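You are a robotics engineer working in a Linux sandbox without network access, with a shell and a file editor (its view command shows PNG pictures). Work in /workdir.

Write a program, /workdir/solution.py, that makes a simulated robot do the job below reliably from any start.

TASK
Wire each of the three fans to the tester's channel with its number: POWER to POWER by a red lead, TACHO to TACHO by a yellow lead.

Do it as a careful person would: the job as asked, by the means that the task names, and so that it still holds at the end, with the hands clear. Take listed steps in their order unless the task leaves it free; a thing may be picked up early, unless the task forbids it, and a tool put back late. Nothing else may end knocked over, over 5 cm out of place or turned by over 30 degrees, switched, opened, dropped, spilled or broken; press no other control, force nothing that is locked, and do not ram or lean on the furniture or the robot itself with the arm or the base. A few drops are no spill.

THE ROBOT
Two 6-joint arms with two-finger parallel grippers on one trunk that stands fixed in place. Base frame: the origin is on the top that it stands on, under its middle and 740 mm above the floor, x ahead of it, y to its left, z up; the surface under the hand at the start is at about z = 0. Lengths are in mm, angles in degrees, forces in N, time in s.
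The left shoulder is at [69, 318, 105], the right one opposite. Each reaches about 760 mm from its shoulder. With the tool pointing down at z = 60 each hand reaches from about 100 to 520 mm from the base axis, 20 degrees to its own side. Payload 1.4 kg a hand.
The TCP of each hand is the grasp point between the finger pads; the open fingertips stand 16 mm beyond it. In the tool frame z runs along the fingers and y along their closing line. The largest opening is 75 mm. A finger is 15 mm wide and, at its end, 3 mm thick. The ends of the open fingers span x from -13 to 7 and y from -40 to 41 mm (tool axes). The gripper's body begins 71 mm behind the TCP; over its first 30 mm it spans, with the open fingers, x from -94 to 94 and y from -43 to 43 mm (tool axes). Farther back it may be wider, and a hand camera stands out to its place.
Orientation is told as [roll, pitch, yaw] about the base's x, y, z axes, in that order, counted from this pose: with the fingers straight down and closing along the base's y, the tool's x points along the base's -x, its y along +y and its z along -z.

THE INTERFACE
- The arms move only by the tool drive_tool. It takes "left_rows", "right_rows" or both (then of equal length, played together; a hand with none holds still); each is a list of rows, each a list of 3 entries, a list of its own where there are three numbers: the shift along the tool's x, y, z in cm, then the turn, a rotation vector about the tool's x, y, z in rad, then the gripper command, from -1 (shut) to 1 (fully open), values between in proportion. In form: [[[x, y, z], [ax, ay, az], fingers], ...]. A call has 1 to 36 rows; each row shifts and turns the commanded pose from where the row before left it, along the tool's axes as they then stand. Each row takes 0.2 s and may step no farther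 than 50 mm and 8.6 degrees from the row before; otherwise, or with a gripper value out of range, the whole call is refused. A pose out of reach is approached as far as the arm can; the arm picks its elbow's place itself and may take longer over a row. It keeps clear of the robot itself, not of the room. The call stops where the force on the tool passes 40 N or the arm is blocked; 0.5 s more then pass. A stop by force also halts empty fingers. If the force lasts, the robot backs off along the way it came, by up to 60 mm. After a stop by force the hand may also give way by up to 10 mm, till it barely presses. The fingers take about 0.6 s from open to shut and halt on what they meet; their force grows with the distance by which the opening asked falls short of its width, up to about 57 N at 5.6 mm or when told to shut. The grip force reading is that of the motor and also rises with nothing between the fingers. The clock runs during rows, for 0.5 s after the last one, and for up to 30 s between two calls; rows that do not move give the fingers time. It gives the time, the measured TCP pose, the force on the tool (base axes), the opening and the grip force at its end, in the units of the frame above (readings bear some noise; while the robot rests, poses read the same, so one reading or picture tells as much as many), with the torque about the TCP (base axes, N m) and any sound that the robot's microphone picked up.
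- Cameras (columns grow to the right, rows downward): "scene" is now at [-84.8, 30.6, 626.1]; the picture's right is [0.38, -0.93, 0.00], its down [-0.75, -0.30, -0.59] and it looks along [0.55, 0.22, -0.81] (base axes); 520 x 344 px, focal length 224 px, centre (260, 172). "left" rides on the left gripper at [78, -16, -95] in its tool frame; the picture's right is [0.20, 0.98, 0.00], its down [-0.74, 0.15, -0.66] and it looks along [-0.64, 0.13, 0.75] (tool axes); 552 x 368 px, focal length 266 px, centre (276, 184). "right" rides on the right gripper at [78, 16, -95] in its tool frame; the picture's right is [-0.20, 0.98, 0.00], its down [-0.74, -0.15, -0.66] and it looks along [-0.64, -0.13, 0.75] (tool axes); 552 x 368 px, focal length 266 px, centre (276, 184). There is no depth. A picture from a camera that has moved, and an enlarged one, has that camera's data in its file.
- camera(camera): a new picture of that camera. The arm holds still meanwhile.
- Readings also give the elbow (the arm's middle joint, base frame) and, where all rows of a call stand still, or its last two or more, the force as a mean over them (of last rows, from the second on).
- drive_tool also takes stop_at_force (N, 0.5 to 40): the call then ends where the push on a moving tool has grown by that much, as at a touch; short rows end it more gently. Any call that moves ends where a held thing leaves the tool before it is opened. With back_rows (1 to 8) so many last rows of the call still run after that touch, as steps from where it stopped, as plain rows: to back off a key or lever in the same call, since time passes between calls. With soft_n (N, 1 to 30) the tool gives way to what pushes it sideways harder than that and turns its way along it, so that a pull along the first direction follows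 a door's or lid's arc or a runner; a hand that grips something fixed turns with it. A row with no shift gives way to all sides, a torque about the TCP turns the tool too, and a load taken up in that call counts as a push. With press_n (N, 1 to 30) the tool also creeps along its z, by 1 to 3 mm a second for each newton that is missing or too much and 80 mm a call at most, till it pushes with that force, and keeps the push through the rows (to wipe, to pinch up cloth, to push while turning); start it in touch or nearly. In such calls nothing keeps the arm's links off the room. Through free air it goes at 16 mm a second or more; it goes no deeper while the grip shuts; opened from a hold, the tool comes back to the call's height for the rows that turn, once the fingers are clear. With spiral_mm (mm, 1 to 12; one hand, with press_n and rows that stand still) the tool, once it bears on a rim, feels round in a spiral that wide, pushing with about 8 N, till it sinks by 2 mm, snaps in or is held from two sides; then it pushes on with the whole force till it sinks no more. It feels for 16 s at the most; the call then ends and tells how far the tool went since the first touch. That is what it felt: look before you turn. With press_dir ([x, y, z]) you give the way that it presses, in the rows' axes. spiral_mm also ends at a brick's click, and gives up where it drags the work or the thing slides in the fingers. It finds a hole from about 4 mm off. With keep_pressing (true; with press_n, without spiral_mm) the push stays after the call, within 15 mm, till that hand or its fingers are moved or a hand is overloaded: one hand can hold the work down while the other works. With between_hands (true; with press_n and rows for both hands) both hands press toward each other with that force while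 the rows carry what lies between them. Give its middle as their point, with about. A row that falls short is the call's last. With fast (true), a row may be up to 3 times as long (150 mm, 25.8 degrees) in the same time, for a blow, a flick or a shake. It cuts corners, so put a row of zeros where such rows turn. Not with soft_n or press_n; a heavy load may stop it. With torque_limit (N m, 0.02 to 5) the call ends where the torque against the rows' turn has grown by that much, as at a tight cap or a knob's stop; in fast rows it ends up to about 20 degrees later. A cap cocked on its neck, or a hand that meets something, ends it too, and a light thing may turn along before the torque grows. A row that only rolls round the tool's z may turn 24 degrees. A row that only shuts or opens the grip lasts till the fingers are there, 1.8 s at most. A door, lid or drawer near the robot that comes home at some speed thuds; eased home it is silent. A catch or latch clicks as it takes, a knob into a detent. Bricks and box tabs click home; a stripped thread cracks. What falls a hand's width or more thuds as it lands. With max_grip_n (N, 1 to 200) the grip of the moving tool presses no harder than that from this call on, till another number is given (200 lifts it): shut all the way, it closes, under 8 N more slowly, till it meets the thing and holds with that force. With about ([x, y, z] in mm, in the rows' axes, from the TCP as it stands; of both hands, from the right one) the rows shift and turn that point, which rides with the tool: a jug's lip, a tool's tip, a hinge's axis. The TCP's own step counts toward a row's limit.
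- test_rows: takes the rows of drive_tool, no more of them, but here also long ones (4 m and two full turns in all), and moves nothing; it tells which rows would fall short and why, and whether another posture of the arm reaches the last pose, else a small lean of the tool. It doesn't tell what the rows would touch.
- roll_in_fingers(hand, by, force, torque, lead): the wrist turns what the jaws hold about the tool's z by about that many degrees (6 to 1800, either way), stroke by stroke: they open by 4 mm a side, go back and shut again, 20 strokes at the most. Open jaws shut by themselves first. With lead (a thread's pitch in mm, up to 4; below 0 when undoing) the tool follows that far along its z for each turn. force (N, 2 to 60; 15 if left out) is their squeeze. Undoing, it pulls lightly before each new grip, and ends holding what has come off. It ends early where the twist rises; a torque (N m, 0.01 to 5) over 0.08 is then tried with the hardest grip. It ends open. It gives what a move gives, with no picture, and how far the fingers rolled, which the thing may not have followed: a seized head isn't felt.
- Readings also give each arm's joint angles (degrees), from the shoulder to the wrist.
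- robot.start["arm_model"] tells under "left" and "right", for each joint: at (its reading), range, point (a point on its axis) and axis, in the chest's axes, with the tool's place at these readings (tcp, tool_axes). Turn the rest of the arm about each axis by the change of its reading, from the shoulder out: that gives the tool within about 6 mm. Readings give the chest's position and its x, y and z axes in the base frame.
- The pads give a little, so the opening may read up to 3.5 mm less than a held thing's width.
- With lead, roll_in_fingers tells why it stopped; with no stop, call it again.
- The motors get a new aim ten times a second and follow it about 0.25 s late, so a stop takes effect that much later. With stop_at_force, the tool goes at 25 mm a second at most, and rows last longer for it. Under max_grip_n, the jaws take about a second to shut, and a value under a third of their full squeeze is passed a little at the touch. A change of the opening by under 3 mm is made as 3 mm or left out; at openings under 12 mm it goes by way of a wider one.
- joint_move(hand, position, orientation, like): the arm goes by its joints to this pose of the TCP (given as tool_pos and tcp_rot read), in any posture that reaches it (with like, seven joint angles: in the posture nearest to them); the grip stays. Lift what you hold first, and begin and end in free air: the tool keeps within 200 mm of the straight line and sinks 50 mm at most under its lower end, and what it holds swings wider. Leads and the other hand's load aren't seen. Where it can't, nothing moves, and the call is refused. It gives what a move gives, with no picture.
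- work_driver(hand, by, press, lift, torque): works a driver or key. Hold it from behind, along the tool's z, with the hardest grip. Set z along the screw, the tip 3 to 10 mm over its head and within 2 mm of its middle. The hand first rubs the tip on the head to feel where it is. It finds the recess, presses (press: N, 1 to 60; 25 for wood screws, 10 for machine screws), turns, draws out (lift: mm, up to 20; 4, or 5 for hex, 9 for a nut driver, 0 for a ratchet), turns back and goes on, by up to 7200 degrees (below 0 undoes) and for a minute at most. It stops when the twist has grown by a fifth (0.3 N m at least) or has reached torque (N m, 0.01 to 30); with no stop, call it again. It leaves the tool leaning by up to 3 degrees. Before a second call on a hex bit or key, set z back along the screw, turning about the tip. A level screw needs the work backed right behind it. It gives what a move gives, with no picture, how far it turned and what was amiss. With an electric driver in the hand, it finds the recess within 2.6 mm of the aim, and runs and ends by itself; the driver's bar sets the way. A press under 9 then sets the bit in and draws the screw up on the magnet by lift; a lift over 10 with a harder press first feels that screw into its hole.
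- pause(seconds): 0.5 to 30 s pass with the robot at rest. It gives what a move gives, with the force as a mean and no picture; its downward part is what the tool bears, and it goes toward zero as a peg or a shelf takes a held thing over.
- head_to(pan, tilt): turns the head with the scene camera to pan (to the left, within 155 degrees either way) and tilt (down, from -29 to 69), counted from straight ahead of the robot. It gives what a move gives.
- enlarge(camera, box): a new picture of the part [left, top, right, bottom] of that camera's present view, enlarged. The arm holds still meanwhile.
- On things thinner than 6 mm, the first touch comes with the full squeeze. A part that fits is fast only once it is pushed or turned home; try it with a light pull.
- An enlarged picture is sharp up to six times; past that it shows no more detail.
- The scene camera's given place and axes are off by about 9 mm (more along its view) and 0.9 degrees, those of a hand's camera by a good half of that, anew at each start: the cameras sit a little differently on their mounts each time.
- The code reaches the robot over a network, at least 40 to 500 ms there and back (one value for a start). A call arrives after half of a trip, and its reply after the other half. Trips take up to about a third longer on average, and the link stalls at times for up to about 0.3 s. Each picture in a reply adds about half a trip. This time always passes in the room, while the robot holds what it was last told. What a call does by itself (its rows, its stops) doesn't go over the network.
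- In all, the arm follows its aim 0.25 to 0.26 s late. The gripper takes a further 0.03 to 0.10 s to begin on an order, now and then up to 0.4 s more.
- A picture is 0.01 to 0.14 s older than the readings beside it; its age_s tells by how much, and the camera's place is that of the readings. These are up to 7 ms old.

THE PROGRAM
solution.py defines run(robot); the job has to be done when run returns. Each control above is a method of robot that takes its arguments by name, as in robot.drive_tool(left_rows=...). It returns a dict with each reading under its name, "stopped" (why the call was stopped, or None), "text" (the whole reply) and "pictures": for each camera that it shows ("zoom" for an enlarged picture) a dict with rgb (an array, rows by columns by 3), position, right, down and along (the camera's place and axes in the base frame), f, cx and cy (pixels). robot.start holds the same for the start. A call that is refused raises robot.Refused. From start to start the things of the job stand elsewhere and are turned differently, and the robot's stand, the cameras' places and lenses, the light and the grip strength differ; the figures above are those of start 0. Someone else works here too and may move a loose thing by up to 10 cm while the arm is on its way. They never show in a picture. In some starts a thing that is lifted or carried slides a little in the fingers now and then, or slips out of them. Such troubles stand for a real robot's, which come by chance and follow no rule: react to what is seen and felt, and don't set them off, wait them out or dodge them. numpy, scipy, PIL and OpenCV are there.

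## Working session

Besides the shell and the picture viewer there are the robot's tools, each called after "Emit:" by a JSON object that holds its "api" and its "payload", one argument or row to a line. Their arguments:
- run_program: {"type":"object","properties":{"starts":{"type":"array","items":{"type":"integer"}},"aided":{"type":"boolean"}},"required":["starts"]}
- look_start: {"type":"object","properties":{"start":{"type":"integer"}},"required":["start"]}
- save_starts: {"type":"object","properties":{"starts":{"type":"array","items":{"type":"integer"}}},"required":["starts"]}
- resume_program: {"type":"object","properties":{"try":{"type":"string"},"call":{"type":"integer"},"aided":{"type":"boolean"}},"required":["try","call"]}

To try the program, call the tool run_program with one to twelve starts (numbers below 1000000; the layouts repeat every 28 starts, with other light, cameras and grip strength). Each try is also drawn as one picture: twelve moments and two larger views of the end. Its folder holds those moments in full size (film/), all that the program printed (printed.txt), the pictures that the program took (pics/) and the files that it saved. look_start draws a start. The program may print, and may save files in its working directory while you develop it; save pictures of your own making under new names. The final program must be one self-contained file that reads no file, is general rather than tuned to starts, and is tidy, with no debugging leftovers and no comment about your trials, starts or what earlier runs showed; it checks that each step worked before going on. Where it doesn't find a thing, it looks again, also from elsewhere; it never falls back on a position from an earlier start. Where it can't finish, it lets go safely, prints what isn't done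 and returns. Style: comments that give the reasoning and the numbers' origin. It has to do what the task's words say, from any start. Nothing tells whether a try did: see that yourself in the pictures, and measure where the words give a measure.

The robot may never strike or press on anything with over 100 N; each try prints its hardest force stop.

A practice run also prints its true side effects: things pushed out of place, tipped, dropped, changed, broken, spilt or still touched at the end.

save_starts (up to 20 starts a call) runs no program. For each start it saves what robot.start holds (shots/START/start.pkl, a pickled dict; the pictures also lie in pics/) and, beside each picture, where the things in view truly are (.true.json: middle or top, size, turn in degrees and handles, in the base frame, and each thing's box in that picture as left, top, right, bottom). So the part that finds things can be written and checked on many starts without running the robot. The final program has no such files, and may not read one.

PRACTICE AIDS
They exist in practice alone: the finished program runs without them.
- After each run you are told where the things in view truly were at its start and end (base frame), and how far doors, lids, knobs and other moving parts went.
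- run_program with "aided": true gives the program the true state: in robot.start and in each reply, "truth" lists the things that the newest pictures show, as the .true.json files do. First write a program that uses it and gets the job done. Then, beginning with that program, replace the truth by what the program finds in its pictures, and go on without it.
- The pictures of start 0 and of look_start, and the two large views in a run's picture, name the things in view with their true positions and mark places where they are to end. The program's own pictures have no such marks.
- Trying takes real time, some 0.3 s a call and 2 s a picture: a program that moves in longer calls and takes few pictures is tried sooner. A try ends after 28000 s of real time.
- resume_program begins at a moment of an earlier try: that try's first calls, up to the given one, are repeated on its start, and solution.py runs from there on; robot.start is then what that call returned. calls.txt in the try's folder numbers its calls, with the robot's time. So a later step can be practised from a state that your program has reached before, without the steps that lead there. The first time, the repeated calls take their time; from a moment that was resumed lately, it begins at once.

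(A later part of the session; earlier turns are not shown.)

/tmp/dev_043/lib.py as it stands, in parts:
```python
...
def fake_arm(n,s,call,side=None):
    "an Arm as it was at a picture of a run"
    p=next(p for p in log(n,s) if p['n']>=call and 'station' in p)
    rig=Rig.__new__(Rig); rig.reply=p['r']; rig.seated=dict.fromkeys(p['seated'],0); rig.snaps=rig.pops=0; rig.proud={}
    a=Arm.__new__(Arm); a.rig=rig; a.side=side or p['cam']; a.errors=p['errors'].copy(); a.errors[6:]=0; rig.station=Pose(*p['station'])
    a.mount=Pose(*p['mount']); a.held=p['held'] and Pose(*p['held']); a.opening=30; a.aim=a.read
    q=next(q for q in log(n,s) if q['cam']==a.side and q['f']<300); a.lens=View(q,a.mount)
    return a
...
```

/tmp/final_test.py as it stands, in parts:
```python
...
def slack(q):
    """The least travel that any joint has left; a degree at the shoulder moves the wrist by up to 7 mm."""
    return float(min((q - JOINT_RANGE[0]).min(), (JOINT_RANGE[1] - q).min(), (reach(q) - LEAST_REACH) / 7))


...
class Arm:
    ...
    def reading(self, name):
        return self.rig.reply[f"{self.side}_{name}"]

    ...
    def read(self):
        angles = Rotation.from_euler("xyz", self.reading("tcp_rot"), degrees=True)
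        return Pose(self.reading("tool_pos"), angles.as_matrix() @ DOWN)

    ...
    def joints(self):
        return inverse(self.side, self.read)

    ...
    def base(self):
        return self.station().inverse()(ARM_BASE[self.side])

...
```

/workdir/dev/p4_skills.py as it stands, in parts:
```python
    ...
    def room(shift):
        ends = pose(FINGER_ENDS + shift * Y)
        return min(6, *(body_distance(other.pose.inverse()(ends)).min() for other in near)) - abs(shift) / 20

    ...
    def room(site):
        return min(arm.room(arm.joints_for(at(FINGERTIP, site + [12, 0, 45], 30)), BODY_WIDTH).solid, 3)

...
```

```bash
cd /workdir/dev; cat p3_look.py p5_job.py; cat spy.py; cat lib.py; cat ../ls.py
```

```text
# ---------------------------------------------------------------------------------------------------------------------
# Looking round with the hand's camera
# ---------------------------------------------------------------------------------------------------------------------

# A view's worth by its angle from the vertical. A plug's place on the mat is best seen from above; its height in a jack
# from the side, but not so flat that others are in front.
FROM_ABOVE = ([37, 66], [1, 0])
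FROM_THE_SIDE = ([25, 40, 55, 68], [0, 1, 1, 0])
HOME = 2.5  # the most that a seated plug seems to stand out; one caught at the detent or on a cord stands out 3.5 mm


class Plug:
    """A loose plug as it was seen. It is sure if the camera's own place was checked in the same picture."""

    def __init__(self, colour, pose, quality):
        self.colour, self.pose, self.quality = colour, pose, quality
        self.sure = True

    @property
    def p(self):
        return self.pose(MIDDLE)

    @property
    def axis(self):
        return self.pose.R[:, 2]


def places(low, high):
    """Where a plug's middle may be, over that part of the bench."""
    points = plane_grid(low, high, 0, 35).reshape(-1, 3)
    points[:, 2] = [support(point) + BODY_WIDTH / 2 for point in points]
    return points[(points[:, 2] < 60) & (box_distance(points, BENCH_BOXES) > 0)]


def in_sight(arm, pose, points, slant):
    """How well the camera would see each point (0 to 1), past the fingers, the station and the arm's base."""
    camera = pose @ arm.mount
    uv = arm.lens.project(points, camera)
    tips = arm.lens.project(FINGERTIP + np.outer([-1, 1], Y) * (arm.opening / 2))
    below = uv[:, 1] - tips[:, 1].min()  # the fingers fill a wedge that widens from their tips down the picture
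    fingers = (below > -12) & (np.abs(uv[:, 0] - tips[:, 0].mean()) < 110 + 0.9 * below)
    sight = camera.p - points
    distance = np.linalg.norm(sight, axis=1)
    along = points[:, None] + sight[:, None] * np.array([0.08, 0.15, 0.25, 0.35, 0.5])[:, None]
    hidden = (box_distance(along.reshape(-1, 3), STATION_BOXES) < 8).reshape(len(points), -1).any(1)
    hidden |= (np.linalg.norm(along[..., :2] - arm.base[:2], axis=2) < 55).any(1)
    ahead = -sight @ camera.R[:, 2] > 0
    seen_at = np.degrees(np.arccos(sight[:, 2] / distance))
    quality = np.interp(seen_at, *slant) * np.clip(330 / distance, 0, 1)  # at 330 mm a plug is 11 pixels wide
    return quality * (arm.lens.inside(uv, 20) & ahead & ~fingers & ~hidden)


def viewpoint(arm, points, weights, slant, tried):
    """The tool's pose for the best look at the points, away from the places tried; and how well it sees each."""
    centre = np.average(points, 0, weights)
    directions = [(0, 0)] + list(itertools.product((18, 36, 50), range(0, 360, 30)))
    now, best = arm.joints, (0.0, None, None)
    # First with their centre in the free upper middle of the picture; if that shows little, also off to a side.
    for distances, pixels in (((260, 340), [(276, 105)]), ((200, 300, 400), [(130, 120), (276, 70), (420, 120)])):
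        for distance, pixel, (off_vertical, bearing) in itertools.product(distances, pixels, directions):
            ray = unit(np.r_[(pixel - arm.lens.centre) / arm.lens.f, 1])
            aimed = turn(unit(np.cross(ray, Z)) * np.degrees(np.arccos(ray[2])))
            for roll in range(0, 360, 20):
                axes = turn(Z * bearing) @ turn(Y * (180 - off_vertical)) @ turn(Z * roll)
                camera = Pose(centre - distance * axes[:, 2], axes @ aimed)
                pose = camera @ arm.mount.inverse()
                q = arm.joints_for(pose)
                if slack(q) < 6 or pose.p[2] < 130:  # the fingers stay above seated plugs and heaped cords
                    continue
                seen = in_sight(arm, pose, points, slant)
                novelty = min([1] + [0.1 + np.linalg.norm(camera.p - place) / 120 for place in tried])
                worth = np.average(seen, weights=weights) * novelty * (1 - np.abs(q - now).max() / 1500)
                if worth > best[0] and np.all(np.greater(arm.room(q), Room(solid=0, things=30, robot=15, cords=30))):
                    best = (worth, pose, seen)
        if best[0] > 0.2:
            break
    if best[1] is None:
        raise Trouble("no place to look from")
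    return best[1:]


def go_and_look(arm, points, weights, tried, slant=FROM_ABOVE):
    """Look from a new place; from the next best, if the arm doesn't get there. Returns as orient and viewpoint do."""
    arm.opening = FULL_OPENING
    for _ in range(3):
        pose, seen = viewpoint(arm, points, weights, slant, tried)
        tried.append((pose @ arm.mount).p)
        with contextlib.suppress(Trouble):
            arm.travel(pose)
            return (*arm.orient(), seen)
    raise Trouble("can't get to a place to look from")


def see_plugs(arm, view, known, wanted):
    """The loose plugs in a view. A doubtful one of a wanted colour gets an enlarged picture of its own."""
    blank_jacks(view, arm.rig.seated)
    hide_fingers(view, arm.here, arm.opening, 1.5)
    found = []
    for colour in PIN:
        for score, guess in spot_plugs(view, colour, BODY_WIDTH / 2):
            if box_distance(guess(MIDDLE)[None], BENCH_BOXES)[0] < 0:
                continue
            pose, quality = fit_flat(view, colour, guess)
            uv = view.project(guess(MIDDLE))
            seen_before = any(np.linalg.norm(view.project(other.p) - uv) < 12 * view.scale(other.p)
                              for other in known if other.colour == colour and other.quality > 0.85)
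            # Over 1.15, there is more of a plug than a patch of colour, which the station has plenty of.
            likely = score > 1.15 or box_distance(guess(MIDDLE)[None], STATION_BOXES)[0] > 35
            if quality > 0.7 and score > 1.15:
                found.append(Plug(colour, pose, quality))
            elif colour in wanted and likely and not seen_before and np.linalg.norm(guess.p - view.pose.p) < 450:
                close = arm.look(guess(MIDDLE), 110)
                blank_jacks(close, arm.rig.seated)
                hide_fingers(close, arm.here, arm.opening, 1.5)
                pose, quality = fit_any_way(close, colour, guess)
                pose, score = right_way_round(close, colour, pose)
                detail("doubt", round(score, 2), Plug(colour, pose, quality))
                if quality > 0.5 and score > 1.1:
                    found.append(Plug(colour, pose, quality))
    return found


def merged(known, seen):
    """Of two sightings of one plug the better counts.

    Two plugs can't be nearer than their width. But a sighting that isn't sure may be off by some 5 degrees at 400 mm.
    """
    plugs = known
    for plug in seen:
        vague = [other for other in known if not (plug.sure and other.sure) and plug.axis @ other.axis > 0.95]
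        off = {other: np.linalg.norm(plug.p - other.p) for other in plugs if other.colour == plug.colour}
        same = sorted((other for other in off if off[other] < (36 if other in vague else 12)), key=off.get)[:1]
        plugs = [other for other in plugs if other not in same]
        plugs.append(max(same + [plug], key=lambda plug: (plug.sure, plug.quality)))
    return plugs


def survey(arm, points, weights, wanted, enough):
    """Look for plugs from up to six places, each chosen for what the others haven't shown, till enough are found."""
    plugs, tried = [], []
    for count in range(1, 7):
        view, located, seen = go_and_look(arm, points, weights, tried)
        found = see_plugs(arm, view, plugs, wanted)
        for plug in found:
            plug.sure = located
        plugs = merged(plugs, found)
        if enough(plugs, count):
            break
        weights = weights * ((1 - seen) ** 2 + 0.01)
    note("survey", count, plugs)
    return plugs


def verify(arm, seated):
    """Measure how far these plugs stand out of their jacks, and put that on record. Returns those that weren't seen.

    A cord that touches a plug's outline can make it seem higher, so it takes two views to call one proud.
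    """
    heights, tried = {jack: [] for jack in seated}, []
    for count in range(10):
        jacks = [jack for jack, found in heights.items() if len(found) < 2 and min(found, default=np.inf) > HOME]
        if not jacks:
            break
        points = np.array([JACKS[jack] + Z * BODY_LENGTH for jack in jacks])
        weights = np.ones(len(jacks))
        weights[count % len(jacks)] += len(jacks) * (count > 1)  # after two views for all, favour each in turn
        try:
            _, located, seen = go_and_look(arm, points, weights, tried, FROM_THE_SIDE)
        except Trouble:
            break
        for jack, point, worth in zip(jacks, points, seen):
            if worth > 0.15 and located:
                height = standing_proud(arm.look(point - 10 * Z, 100), jack, arm.rig.seated[jack])
                heights[jack] += [] if height is None else [height]
    note("inspect", len(tried), " ".join(f"{j[0][0]}{j[1]}{j[2][0]}{np.round(h, 1)}" for j, h in heights.items()))
    for jack, found in heights.items():
        if found:
            arm.rig.proud.pop(jack, None)
        if found and min(found) == np.inf:
            del arm.rig.seated[jack]
        elif len(found) > 1 and min(found) > HOME:
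            arm.rig.proud[jack] = min(found)
    return [jack for jack, found in heights.items() if not found]


# ---------------------------------------------------------------------------------------------------------------------
# The job
# ---------------------------------------------------------------------------------------------------------------------

def unlike_a_lead(a, b):
    """0 for two plugs that lie as those of an untouched lead do: in a U, side by side and 48 mm apart."""
    gap = a.p - b.p
    return abs(np.linalg.norm(gap) - 48) / 5 + np.linalg.norm(a.axis - b.axis) * 6 + abs(gap @ a.axis) / 5


def pair_up(plugs, limit=8):
    pairs = []
    for a, b in sorted(itertools.combinations(plugs, 2), key=lambda pair: unlike_a_lead(*pair)):
        if a.colour == b.colour and unlike_a_lead(a, b) < limit and not any(a in pair or b in pair for pair in pairs):
            pairs.append((a, b))
    return pairs


def recognise(leads, plugs):
    """Which of the plugs belong to these leads? Returns the ends of each as they lie now, and the plugs left over.

    An end may have been shoved a little by a passing cord, or be out of sight; or someone has moved the whole lead.
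    """
    def change(old, new):
        return 7 if new is None else np.linalg.norm(old.p - new.p) / 10 + 2 * np.linalg.norm(old.axis - new.axis)

    def cost(ends, now):
        shoved = sum(map(change, ends, now))
        moved = 3 + unlike_a_lead(*now) + shoved / 10 if len(now) == 2 and None not in now else np.inf
        return min(shoved, moved)

    found, rest = [], list(plugs)
    for lead in leads:
        near = [plug for plug in rest if plug.colour == lead.colour and np.linalg.norm(plug.p - lead.ends[0].p) < 200]
        now = min(itertools.permutations(near + [None] * 2, len(lead.ends)), key=lambda now: cost(lead.ends, now))
        found.append([new or old for old, new in zip(lead.ends, now)])
        rest = [plug for plug in rest if plug not in now]
    return found, rest


class Missing(Trouble):
    """No part of a lead was found."""


class Lead:
    """One of the six connections. Only one lead is in work at a time, so that no two ends can be mixed up."""

    def __init__(self, channel, colour):
        self.channel, self.colour = channel, colour
        self.jacks = [(row, channel, colour) for row in ("fan", "tester")]
        self.side = np.sign(JACKS[self.jacks[0]][1])  # where its loose end is kept
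        self.ends = []  # its plugs, while it waits untouched
        self.last_seen = []  # where to look first for a plug that has been handled
        self.drawn = []  # the directions in which it has been drawn out


class Job:
    def __init__(self, robot):
        self.rig = Rig(robot)
        self.leads = [Lead(channel, colour) for channel in (1, 2, 3) for colour in PIN]
        self.waiting = []  # leads that have been found, in the order in which they are to be wired
        self.unseen = []  # jacks whose plugs have snapped in, but couldn't be inspected
        self.arm = None  # the one nearer to the station: it reaches all jacks, and does all but fetch a far lead
        self.active = None  # the one that isn't parked

    def begin(self):
        """Raise both hands, and find the station; the head looks round if it isn't in view."""
        rig = self.rig
        picture = rig.robot.start["pictures"]["scene"]
        for arm in rig.arms.values():
            arm.through([arm.joints - [0, 15, 0, 0, 0, 0]])
        for pan in (0, 35, -35, 70, -70, None):
            rig.station = find_station(View(picture, picture_pose(picture)))
            if rig.station:
                break
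            if pan is None:
                raise Trouble("can't find the tester and the fans")
            rig.call("head_to", pan=pan, tilt=55)
            picture = rig.call("camera", camera="scene")["pictures"]["scene"]
        self.arm, self.active = sorted(rig.arms.values(), key=lambda arm: np.linalg.norm(arm.base))

    def use(self, arm):
        """Park the other arm. At its first use, an arm finds its camera's place, and its own by a look at the jacks."""
        if self.active is not arm:
            self.active.fold()
            self.active = arm
        if not arm.sightings:
            arm.calibrate()
            discs, tried = np.array(list(JACKS.values())) + 10 * Z, []
            while not arm.sightings:
                if len(tried) >= 4:
                    raise Trouble("the hand's camera can't make out the jacks")
                go_and_look(arm, discs, np.ones(len(discs)), tried)

    # ----- How things stand

    def empty(self, lead):
        """Its jacks that have no plug fully home."""
        return [jack for jack in lead.jacks if jack not in self.rig.seated or jack in self.rig.proud]

    def anchor(self, lead):
        return next((JACKS[jack] for jack in lead.jacks if jack in self.rig.seated), None)

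    @property
    def spares(self):
        return [plug for lead in self.waiting for plug in lead.ends]

    @property
    def out_of_time(self):
        return self.rig.reply["clock"] > 7000  # several times what the whole job takes

    # ----- Finding the leads

    def share_out(self, side):
        """Find the leads on one side of the station, and give each a channel of that side or the middle one."""
        untouched = sorted((lead for lead in self.leads if len(self.empty(lead)) == 2),
                           key=lambda lead: side * lead.channel)
        if not untouched:
            return

        def own(plugs):
            return [plug for plug in plugs if plug.p[1] * side > 0]

        def enough(plugs, views):  # half of the six leads lie on each side
< truncated lines 312-349 >
...f anchor is None:
            return found
        return [min(found, key=lambda plug: np.linalg.norm(plug.p - [30, side * 260, 0]) / 500 - plug.quality)]

    # ----- Getting a plug into the hand

    def others(self, plug, ends):
        return self.spares + [end for end in ends if end is not plug]

    def easiest(self, ends):
        """The end with the cheapest grip, and that cost."""
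        costs = [plan_grasp(self.arm, plug, self.others(plug, ends))[0] + plug.p[0] / 50 for plug in ends]
        return ends[int(np.argmin(costs))], min(costs)

    def tow(self, lead, ends):
        """Fetch the lead by its cord, with either arm. Returns whether that was possible."""
        plans = {arm: plan_tow(arm, ends) for arm in self.rig.arms.values()}
        arm = min(plans, key=lambda arm: plans[arm][0] + 15 * (arm is not self.arm))
        _, point, axes = plans[arm]
        note("tow", arm.side, [round(min(p[0], 999)) for p in plans.values()])
        if point is None:
            return False
        self.use(arm)
        take_cord(arm, lead.colour, point, axes)
        lead.last_seen = []
        draw_out(arm, self.arm, lead, self.spares)
        put_down(arm, lead.side)
        self.use(self.arm)
        return True

    def take(self, lead, another_way):
        """Get one of the lead's plugs into the hand: a loose one, or else one out of its jack, to begin anew.

        another_way breaks a run of failures: a free lead is then moved first, and a plugged one is taken out.
        """
        arm, proud, ends, lead.ends = self.arm, self.rig.proud, lead.ends, []
        plugged = sorted((jack for jack in lead.jacks if jack in self.rig.seated), key=lambda jack: jack not in proud)
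        if not plugged or not (another_way or plugged[0] in proud):
            lead.last_seen = ends = ends or self.find_loose(lead)
            plug, cost = self.easiest(ends)
            if not plugged and (cost > 85 or another_way) and self.tow(lead, ends):  # 85: cramped, and needs a regrip
                lead.last_seen = ends = self.find_loose(lead)
                plug, cost = self.easiest(ends)
            if not plugged or cost < np.inf:
                pick(arm, plug, self.others(plug, ends))
                lead.last_seen = []
                if not plugged:
                    self.hang_free(lead)
                return
        unplug(arm, plugged[0])
        self.hang_free(lead)
        if another_way and len(plugged) == 2:
            self.lay_down(lead)
            unplug(arm, plugged[1])
            self.hang_free(lead)

    def hang_free(self, lead):
        """Lift the held end till the cord hangs clear of everything, which undoes its loops and snags."""
        arm, anchor, lead.last_seen = self.arm, self.anchor(lead), []
        if anchor is None:
            draw_out(arm, arm, lead, self.spares)
        else:
            note("hang free")
            arm.travel(aloft(arm, anchor, 330), 0.6)
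        measure_hold(arm, lead.colour, 3)
        if anchor is None and pitch_of(arm.held) <= UPRIGHT:  # come down by the wall anyway, to lay the free end flat
            arm.travel(at(FINGERTIP, wall_site(arm, lead.side) + [25, 0, 85], 20), 0.6)

    def lay_down(self, lead):
        lead.last_seen = [lay_down(self.active, lead.colour, lead.side, self.anchor(lead), self.spares)]

    def let_go(self, lead):
        """After a setback: set down what the hand holds, as gently as can still be done, and open it."""
        arm = self.active
        with contextlib.suppress(*SETBACKS):
            if arm.holds(1):
                arm.grip(0, force=30)
            arm.travel(arm.here.shifted(30 * Z), 0.5)
            if arm.held and arm.holds(9):
                self.lay_down(lead)
        with contextlib.suppress(*SETBACKS):
            if arm.holds(1):
                put_down(arm, lead.side)
        arm.held = None
        arm.grip(PICK_OPENING)

    # ----- Wiring

    def seat(self, lead):
        """Put the held plug into the lead's next jack, or lay it down for a better grip. Returns whether it is home."""
        arm, jack = self.arm, self.empty(lead)[0]
        for attempt, sidestep in enumerate((0, 0, -20, 20)):
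            for _ in range(2):
                if UPRIGHT < pitch_of(arm.held) < 110:
                    stand_up(arm, lead.colour, lead.side)
            yaw = plan_insertion(arm, jack)
            if yaw is None:
                self.lay_down(lead)
                return False
            if insert(arm, jack, yaw, sidestep * lead.side):
                return jack not in self.empty(lead)
            if not measure_hold(arm, lead.colour, 15) or attempt == 1:  # its own cord may be in the way
                self.hang_free(lead)
        raise Trouble(f"the plug doesn't go into {name_of(jack)}")

    def wire(self, lead):
        """Plug both ends in; after seven failures in a row the lead is left for the next round."""
        failures = 0
        for _ in range(14):
            if not self.empty(lead) or failures >= 7 or self.out_of_time:
                break
            try:
                self.use(self.arm)
                self.take(lead, another_way=failures % 3 == 2)
                failures = 0 if self.seat(lead) else failures + 1
            except SETBACKS as trouble:
                note("TROUBLE", trouble)
                note("EXC", "" if isinstance(trouble, Trouble) else __import__("traceback").format_exc())
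                print(f"{lead.colour} lead {lead.channel}: {trouble}")
                snapshot(self.active, [60, lead.side * 130, 30], 650)
                failures += 4 if isinstance(trouble, Missing) else 1
                self.let_go(lead)
            if self.rig.pops:
                self.inspect()

    def inspect(self):
        self.unseen = list(self.rig.seated)
        self.use(self.arm)
        self.rig.pops = 0
        self.unseen = verify(self.arm, self.unseen)

    def mend(self):
        """Finish the leads that are half done or have a plug standing proud, before another loose end lies about."""
        for lead in self.leads:
            if self.anchor(lead) is not None:
                self.wire(lead)

    def work_on(self, side):
        self.use(self.arm)
        self.waiting = []
        self.share_out(side)
        self.mend()
        while self.waiting:
            self.wire(self.waiting.pop(0))
            self.mend()

    def do(self):
        """Both sides, an inspection, and the hand drawn clear; again while something is amiss."""
        self.begin()
        for _ in range(4):
            smooth = True
            for step in (lambda: self.work_on(1), lambda: self.work_on(-1), self.inspect, lambda: self.active.fold()):
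                try:
                    step()
                except SETBACKS as trouble:
                    smooth = False
                    note("TROUBLE outside", trouble)
                    note("EXC", "" if isinstance(trouble, Trouble) else __import__("traceback").format_exc())
                    print(trouble)
            if self.out_of_time or (smooth and not self.rig.pops and not any(map(self.empty, self.leads))):
                break

    def report(self):
        empty = [jack for lead in self.leads for jack in self.empty(lead)]
        print("Not done: " + ", ".join(map(name_of, empty)) if empty else "All twelve plugs have snapped home.")
        if self.unseen:
            print("Couldn't be inspected: " + ", ".join(map(name_of, self.unseen)))


def run(robot):
    job = Job(robot)
    try:
        job.do()
    except SETBACKS as trouble:
        print(trouble)
    job.report()


import pickle as _pickle, time as _time
LIMIT=3400
class Spy:
    "development only: logs calls and pictures"
    def __init__(s,robot):
        s._r=robot; s.start=robot.start; s.Refused=robot.Refused; s.log=[]; s.n=0; s.last=robot.start; s.lines=[]; s.rig=None
    def __getattr__(s,name):
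        f=getattr(s._r,name)
        def call(**kw):
            if s.rig and s.last['clock']>LIMIT: raise KeyboardInterrupt
            o=f(**kw); s.n+=1
            for k,p in (o.get('pictures') or {}).items():
                jpg=cv2.imencode('.jpg',p['rgb'][...,::-1],[cv2.IMWRITE_JPEG_QUALITY,98,cv2.IMWRITE_JPEG_SAMPLING_FACTOR,cv2.IMWRITE_JPEG_SAMPLING_FACTOR_444])[1]; p={a:b for a,b in p.items() if a!='rgb'}; p.update(jpg=jpg,cam=kw.get('camera',k),truth=o.get('truth'),n=s.n,r={k:v for k,v in s.last.items() if k not in('pictures','text','arm_model','truth')})
                s.log.append(p)
            if 'left_tool_pos' in o:
                s.last=o
                h='right' if 'right_rows' in kw or kw.get('hand')=='right' else 'left'
                extra=[l for l in o['text'].split('\n') if l.split(':')[0] not in o and l.strip() and not l.startswith('stop')]+[f'{k}={o[k]}' for k in o if k not in s.start and k!='truth' and 'allow' not in k and not k.startswith('stop') and 'mean' not in k]
                where=''
                if s.rig and s.rig.station: 
                    a=s.rig.arms[h]; s.rig.reply=o; H=a.here; where=f'{H.p.round(0)} yaw {heading(-H.R[:,0]):.0f} tilt {np.degrees(np.arcsin(-H.R[2,0])):.0f}'
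                odd='press_n' not in kw and (extra or o['stopped'])
                (note if odd else detail)(f'{name[:5]} {h[0]} t{o["clock"]} {where} F{o[h+"_wrist_force"]} w{o[h+"_width"]}',{k:v for k,v in kw.items() if 'rows' not in k and k!='press_dir'} or '',(o['stopped'] or '')[:110],extra or '')
            return o
        return call
    def save(s):
        _pickle.dump(s.log,open('log.pkl','wb')); open('detail.txt','w').write('\n'.join(s.lines))
def detail(*a):
    SPY.lines.append(' '.join(map(str,[f'[{SPY.n}]',*[round(float(x),1) if isinstance(x,(float,np.floating)) and abs(x)>2 else x for x in a]])))
def note(*a,end=None,start=None):
    if end is not None: SPY.pending=a; return
    if start is not None: a=SPY.pending+a
    detail(*a); SPY.lines[-1]='*'+SPY.lines[-1]
def _keep(arm,view): SPY.log[-1].update(pose=(view.pose.p,view.pose.R),station=(arm.station().p,arm.station().R),mount=(arm.mount.p,arm.mount.R),seated=dict(arm.rig.seated),held=arm.held and (arm.held.p,arm.held.R),errors=arm.errors)
_look,_orient=Arm.look,Arm.orient
def _l(arm,*a): v=_look(arm,*a); _keep(arm,v); return v
def _o(arm,*a): v=_orient(arm,*a); _keep(arm,v[0]); detail('orient',v[1]); return v
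Arm.look,Arm.orient=_l,_o
def snapshot(arm,point=None,span=250):
    "scene zoom"
    p=SPY.start['pictures']['scene']; lens=View(p,picture_pose(p))
    arm.rig.picture('scene',lens,arm.station()(arm.here.p if point is None else point),span)
_insert=insert
def insert(arm,jack,*a):
    ok=_insert(arm,jack,*a)
    if not ok or jack[0]=='tester': snapshot(arm,[60,JACKS[jack][1]*.7,30],650)
    return ok
_init=Rig.__init__
def _i(rig,robot): _init(rig,robot); SPY.rig=rig
Rig.__init__=_i
def _repr(self):
    roll = (np.degrees(np.arctan2(self.pose.R[2, 1], self.pose.R[2, 0])) + 45) % 90 - 45
    odd = f"/s{-np.degrees(np.arcsin(self.axis[2])):.0f}r{roll:.0f}" if abs(self.axis[2]) > .1 or abs(roll) > 6 else ""
    return f"{self.colour[0]}({','.join(str(int(v)) for v in self.p.round())})@{heading(self.axis):.0f}{odd}q{self.quality * 100:.0f}"
Plug.__repr__=_repr
import glob,pickle,time,sys
for _f in sorted(glob.glob('/workdir/dev/p[0-9]_*.py')): exec(compile(open(_f).read(),_f,'exec'))
def note(*a,**k): print(*a)
detail=note
class Pic(dict):
    def __missing__(s,k):
        if k!='rgb': raise KeyError(k)
        return cv2.imdecode(s['jpg'],1)[...,::-1].copy()
def log(n,s='*'):
    d=glob.glob(f'/workdir/runs/{n:03d}_start{s}')[0]
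    return [Pic(p,dir=d) for p in pickle.load(open(d+'/log.pkl','rb'))]
def pic(n,s,call): return next(p for p in log(n,s) if p['n']>=call)
def view_of(p): return View(p,Pose(*p['pose']))
def tool_of(p,h=None):
    r=p['r']; h=h or p['cam']; return Pose(r[h+'_tool_pos'],Rotation.from_euler('xyz',r[h+'_tcp_rot'],degrees=True).as_matrix()@DOWN)
np.set_printoptions(suppress=True,linewidth=200)
def sheet(ims,cols,path='/workdir/view/a.png'):
    ims=list(ims)
    while len(ims)%cols: ims.append(ims[0]*0)
    cv2.imwrite(path,np.vstack([np.hstack(ims[i:i+cols]) for i in range(0,len(ims),cols)])[...,::-1])
def tile(im,text,sc):
    im=cv2.resize(np.asarray(im,'u1'),(int(552*sc),int(368*sc)),interpolation=cv2.INTER_AREA).copy(); cv2.putText(im,text,(3,14),0,.5,(0,0,0),3); cv2.putText(im,text,(3,14),0,.5,(255,255,255),1); return im
def draw_plug(im,v,pose,col=(0,255,255)):
    for sh in (BODY_SHAPE,RELIEF_SHAPE):
        cv2.polylines(im,[(cv2.convexHull(v.project(pose(sh)).astype('f4'))*16).astype('i4')],True,col,1,cv2.LINE_AA,4)
def fake_arm(n,s,call,side=None):
    "an Arm as it was at a picture of a run"
    p=next(p for p in log(n,s) if p['n']>=call and 'station' in p)
    rig=Rig.__new__(Rig); rig.reply=p['r']; rig.seated=dict.fromkeys(p['seated'],0); rig.snaps=rig.pops=0; rig.proud={}
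    a=Arm.__new__(Arm); a.rig=rig; a.side=side or p['cam']; a.errors=p['errors'].copy(); a.errors[6:]=0; rig.station=Pose(*p['station'])
    a.mount=Pose(*p['mount']); a.held=p['held'] and Pose(*p['held']); a.opening=30; a.aim=a.read
    q=next(q for q in log(n,s) if q['cam']==a.side and q['f']<300); a.lens=View(q,a.mount)
    return a
def arm_at(n,s,call,side):
    "an Arm at any picture (also a scene snapshot)"
    L=log(n,s); prev=[p for p in L if p['n']<=call and 'station' in p and p['cam']==side][-1]
    a=fake_arm(n,s,prev['n'],side); p=next(p for p in L if p['n']>=call); a.rig.reply=p['r']; a.aim=a.read
    a.rig.seated=dict.fromkeys([q for q in L if q['n']<=call and 'seated' in q][-1]['seated'],0); a.opening=max(p['r'][side+'_width'],0)
    return a
def _repr(self):
    roll = (np.degrees(np.arctan2(self.pose.R[2, 1], self.pose.R[2, 0])) + 45) % 90 - 45
    odd = f"/s{-np.degrees(np.arcsin(self.axis[2])):.0f}r{roll:.0f}" if abs(self.axis[2]) > .1 or abs(roll) > 6 else ""
    return f"{self.colour[0]}({','.join(str(int(v)) for v in self.p.round())})@{heading(self.axis):.0f}{odd}q{self.quality * 100:.0f}"
Plug.__repr__=_repr
# ls.py RUN  START:call,call,a-b[ START:...]  cols scale ; call "s" = all scene snapshots, "e" = last snapshot
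import os; os.path.exists('/workdir/view/a.png') and os.remove('/workdir/view/a.png')
exec(open('/workdir/dev/lib.py').read())
n=int(sys.argv[1]); ims=[]; cols=int(sys.argv[-2]); sc=float(sys.argv[-1])
for spec in sys.argv[2:-2]:
    ss,calls=spec.split(':')
    for s in ([ss] if ss else sorted(int(d.split('start')[1]) for d in glob.glob(f'/workdir/runs/{n:03d}_start*'))):
        L=log(n,s)
        for c in calls.split(','):
            if c=='s': P=[p for p in L if p['cam']=='scene']
            elif c=='e': P=[p for p in L if p['cam']=='scene'][-1:]
            elif '-' in c: a,b=map(int,c.split('-')); P=[p for p in L if a<=p['n']<=b]
            else: P=[p for p in L if p['n']>=int(c)][:1]
            ims+=[tile(p['rgb'],f"s{s} [{p['n']}]",sc) for p in P]
sheet(ims,cols); print(len(ims))
```

```bash
cd /workdir; python3 ls.py 44 67:581,585,588,589,611,618 3 1.0; cat > /tmp/a.py <<'E'
exec(open('/workdir/dev/lib.py').read())
for s,calls in ((67,(575,581,585,588,611,618)),):
  for c in calls:
    a=fake_arm(44,s,c); print(s,c,a.joints.round(1),a.reading('joint angles'),'slack',round(slack(a.joints),1),np.round(a.room(a.joints),1), a.base.round(0))
E
python3 /tmp/a.py; G='insert' ./n.sh 44 67; G='insert' ./n.sh 44 85
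```

```text
6
67 575 [-41.6  32.5  68.8  66.7 -18.9 -68. ] [41.6, 32.5, 0.0, 68.7, 66.7, 108.8, 68.0] slack 21.3 [  6.2   6.2 176.1 -29.7] [-192.  101.  105.]
67 581 [-42.   31.1  71.7  64.1 -20.3 -68.9] [42.0, 31.1, 0.0, 71.6, 64.1, 110.3, 68.8] slack 23.9 [  4.8   4.8 179.1 -30.1] [-191.  100.  105.]
67 585 [-42.   31.2  71.8  63.9 -20.3 -68.7] [42.0, 31.2, 0.0, 71.8, 63.9, 110.3, 68.7] slack 24.1 [  2.9   2.9 179.2 -32. ] [-192.  100.  105.]
67 588 [-42.5  29.1  74.7  61.  -21.7 -68.8] [42.5, 29.1, 0.0, 74.8, 61.0, 111.7, 68.7] slack 27.0 [  2.6   2.6 183.  -31.2] [-194.  101.  105.]
67 611 [-42.1  30.8  72.3  63.5 -20.7 -69.1] [42.1, 30.8, 0.0, 72.4, 63.5, 110.7, 69.2] slack 24.5 [  5.    5.  179.5 -30.1] [-206.   92.  105.]
67 618 [-42.6  29.1  75.   61.1 -21.7 -69.5] [42.6, 29.2, 0.0, 74.9, 61.1, 111.6, 69.5] slack 26.9 [  3.3   3.3 183.1 -30.8] [-207.   91.  105.]
[58] insert ('fan', 2, 'red') yaw -30 tip [ 0.2  0.  -0.8] 0.4 0 -> [  0.3  -0.  -10.1] True
[117] insert ('tester', 2, 'red') yaw 0 tip [ 0.2 -0.4 -0.4] 0.1 0 -> [  0.4  -0.3 -10. ] True
[165] insert ('fan', 1, 'yellow') yaw -30 tip [ 0.   0.1 -1.3] 0.2 0 -> [ -0.    0.1 -13.6] True
[215] insert ('tester', 1, 'yellow') yaw 20 tip [-0.1 -0.  -2.4] 0.3 0 -> [ -0.   -0.1 -13.7] True
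[263] insert ('fan', 1, 'red') yaw -30 tip [ 0.1  0.  -1. ] 0.6 0 -> [  0.2   0.1 -10.1] True
[308] insert ('tester', 1, 'red') yaw 30 tip [ 0.8  0.5 -2.1] 0.6 0 -> [  1.    0.7 -10.6] True
[359] insert ('fan', 2, 'yellow') yaw 30 tip [-0.2 -0.1 -1.3] 0.7 0 -> [ -0.3  -0.2 -13.2] True
[406] insert ('tester', 2, 'yellow') yaw 0 tip [-0.1 -0.3 -1.8] 0.2 0 -> [ -0.1   0.  -14. ] True
[456] insert ('fan', 3, 'red') yaw 30 tip [ 0.3 -0.1 -0.5] 0.0 0 -> [  0.2   0.3 -10.1] True
[503] insert ('tester', 3, 'red') yaw 0 tip [-0.4  0.1 -1.1] 0.2 0 -> [-0.   0.2 -9.7] True
[588] insert ('fan', 3, 'yellow') yaw 30 tip [1.6 0.4 2.9] 0.4 0 -> [4.8 1.1 2.6] False
[618] insert ('fan', 3, 'yellow') yaw 30 tip [-0.1 -0.7  5.3] 0.1 0 -> [3.7 0.7 3.4] False
[660] insert ('fan', 3, 'yellow') yaw 30 tip [0.1 3.2 4.1] 0.7 0 -> [2.1 4.8 3.9] False
[696] insert ('fan', 3, 'yellow') yaw 30 tip [-0.4  3.7  4. ] 2.2 0 -> [3.9 4.1 2.7] False
[765] insert ('fan', 3, 'yellow') yaw 30 tip [0.5 0.3 4.6] 0.2 0 -> [5.3 2.3 3.2] False
[788] insert ('fan', 3, 'yellow') yaw 30 tip [-0.9 -1.1  4.8] 0.1 0 -> [6.7 1.  2.7] False
[830] insert ('fan', 3, 'yellow') yaw 30 tip [ 2.8 -1.4  4.9] 1.3 0 -> [ 8.8 -0.2  3.5] False
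[866] insert ('fan', 3, 'yellow') yaw 30 tip [-0.   1.6  3.8] 0.5 0 -> [3.1 4.8 3. ] False
[978] insert ('fan', 3, 'yellow') yaw 30 tip [1.9 1.3 2.6] 0.1 0 -> [4.4 1.5 3.1] False
[1008] insert ('fan', 3, 'yellow') yaw 30 tip [8.  2.7 2.1] 1.7 0 -> [10.4  3.   2.6] False
[1050] insert ('fan', 3, 'yellow') yaw 30 tip [ 3.1 -0.3  3.1] 0.7 0 -> [ 5.5 -0.6  3.9] False
[1086] insert ('fan', 3, 'yellow') yaw 30 tip [-3.7  6.6  2.5] 1.6 0 -> [-0.7  7.3  2.2] False
[1272] insert ('fan', 3, 'yellow') yaw -70 tip [ 1.  -0.3 -2. ] 0.9 0 -> [  0.5  -1.  -15.2] True
[1324] insert ('tester', 3, 'yellow') yaw 0 tip [ 1.5 -0.3  0.3] 0.2 0 -> [-1.4  1.7  1.1] False
[1342] insert ('tester', 3, 'yellow') yaw 0 tip [ 0.1  0.1 -0.6] 0.2 0 -> [ -0.5   0.1 -13.6] True
[57] insert ('fan', 2, 'red') yaw -30 tip [ 0.  -1.1 -1.2] 0.2 0 -> [  1.2  -0.4 -10.6] True
[109] insert ('tester', 2, 'red') yaw 0 tip [ 0.3 -0.3 -1.2] 0.5 0 -> [  0.5  -0.3 -10.1] True
[157] insert ('fan', 1, 'yellow') yaw -30 tip [ 0.4 -0.1 -3.2] 0.4 0 -> [  0.3  -0.2 -14.2] True
[204] insert ('tester', 1, 'yellow') yaw 0 tip [ 0.5  0.1 -2.3] 0.2 0 -> [  0.5   0.1 -14.2] True
[249] insert ('fan', 1, 'red') yaw -30 tip [0.2 0.9 0. ] 0.4 0 -> [  0.8  -0.3 -10.3] True
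[302] insert ('tester', 1, 'red') yaw 20 tip [ 0.6  0.4 -1.9] 0.2 0 -> [  0.8   0.5 -10.2] True
[356] insert ('fan', 2, 'yellow') yaw 30 tip [-0.1 -0.5 -0.8] 0.1 0 -> [  0.7   0.5 -14.5] True
[408] insert ('tester', 2, 'yellow') yaw 0 tip [-0.1 -1.  -1.3] 0.2 0 -> [  1.    0.2 -14.7] True
[461] insert ('fan', 3, 'red') yaw 30 tip [-0.8 -0.2  0. ] 0.2 0 -> [-0.8 -0.3 -8.6] True
[509] insert ('tester', 3, 'red') yaw 0 tip [-0.1 -0.1 -0.7] 0.1 0 -> [  1.1   0.2 -10.4] True
[598] insert ('fan', 3, 'yellow') yaw 30 tip [-0.4 -0.8  4.8] 0.3 0 -> [3.5 0.4 6. ] False
[628] insert ('fan', 3, 'yellow') yaw 30 tip [-0.2 -1.1  4.5] 0.5 0 -> [ 5.2 -0.8  5.6] False
[670] insert ('fan', 3, 'yellow') yaw 30 tip [ 2.9 -1.   4.1] 0.7 0 -> [8.8 1.6 2.9] False
[706] insert ('fan', 3, 'yellow') yaw 30 tip [1.  3.  4.5] 0.9 0 -> [6.7 5.7 3. ] False
[775] insert ('fan', 3, 'yellow') yaw 30 tip [-0.6 -1.2  4.3] 0.1 0 -> [-1.1 -0.7  5.7] False
[801] insert ('fan', 3, 'yellow') yaw 30 tip [ 0.5 -0.6  4.2] 0.5 0 -> [4.  0.4 5. ] False
[843] insert ('fan', 3, 'yellow') yaw 30 tip [ 1.8 -3.   4.2] 0.7 0 -> [ 6.  -4.2  5.8] False
[879] insert ('fan', 3, 'yellow') yaw 30 tip [2.3 3.1 4. ] 0.9 0 -> [6.9 5.8 3.1] False
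[986] insert ('fan', 3, 'yellow') yaw 10 tip [-0.2  0.6 -2.1] 0.0 0 -> [  2.3   0.3 -14.8] True
[1031] insert ('tester', 3, 'yellow') yaw 0 tip [-0.1  0.  -2. ] 0.1 0 -> [  0.3  -0.1 -14. ] True
```

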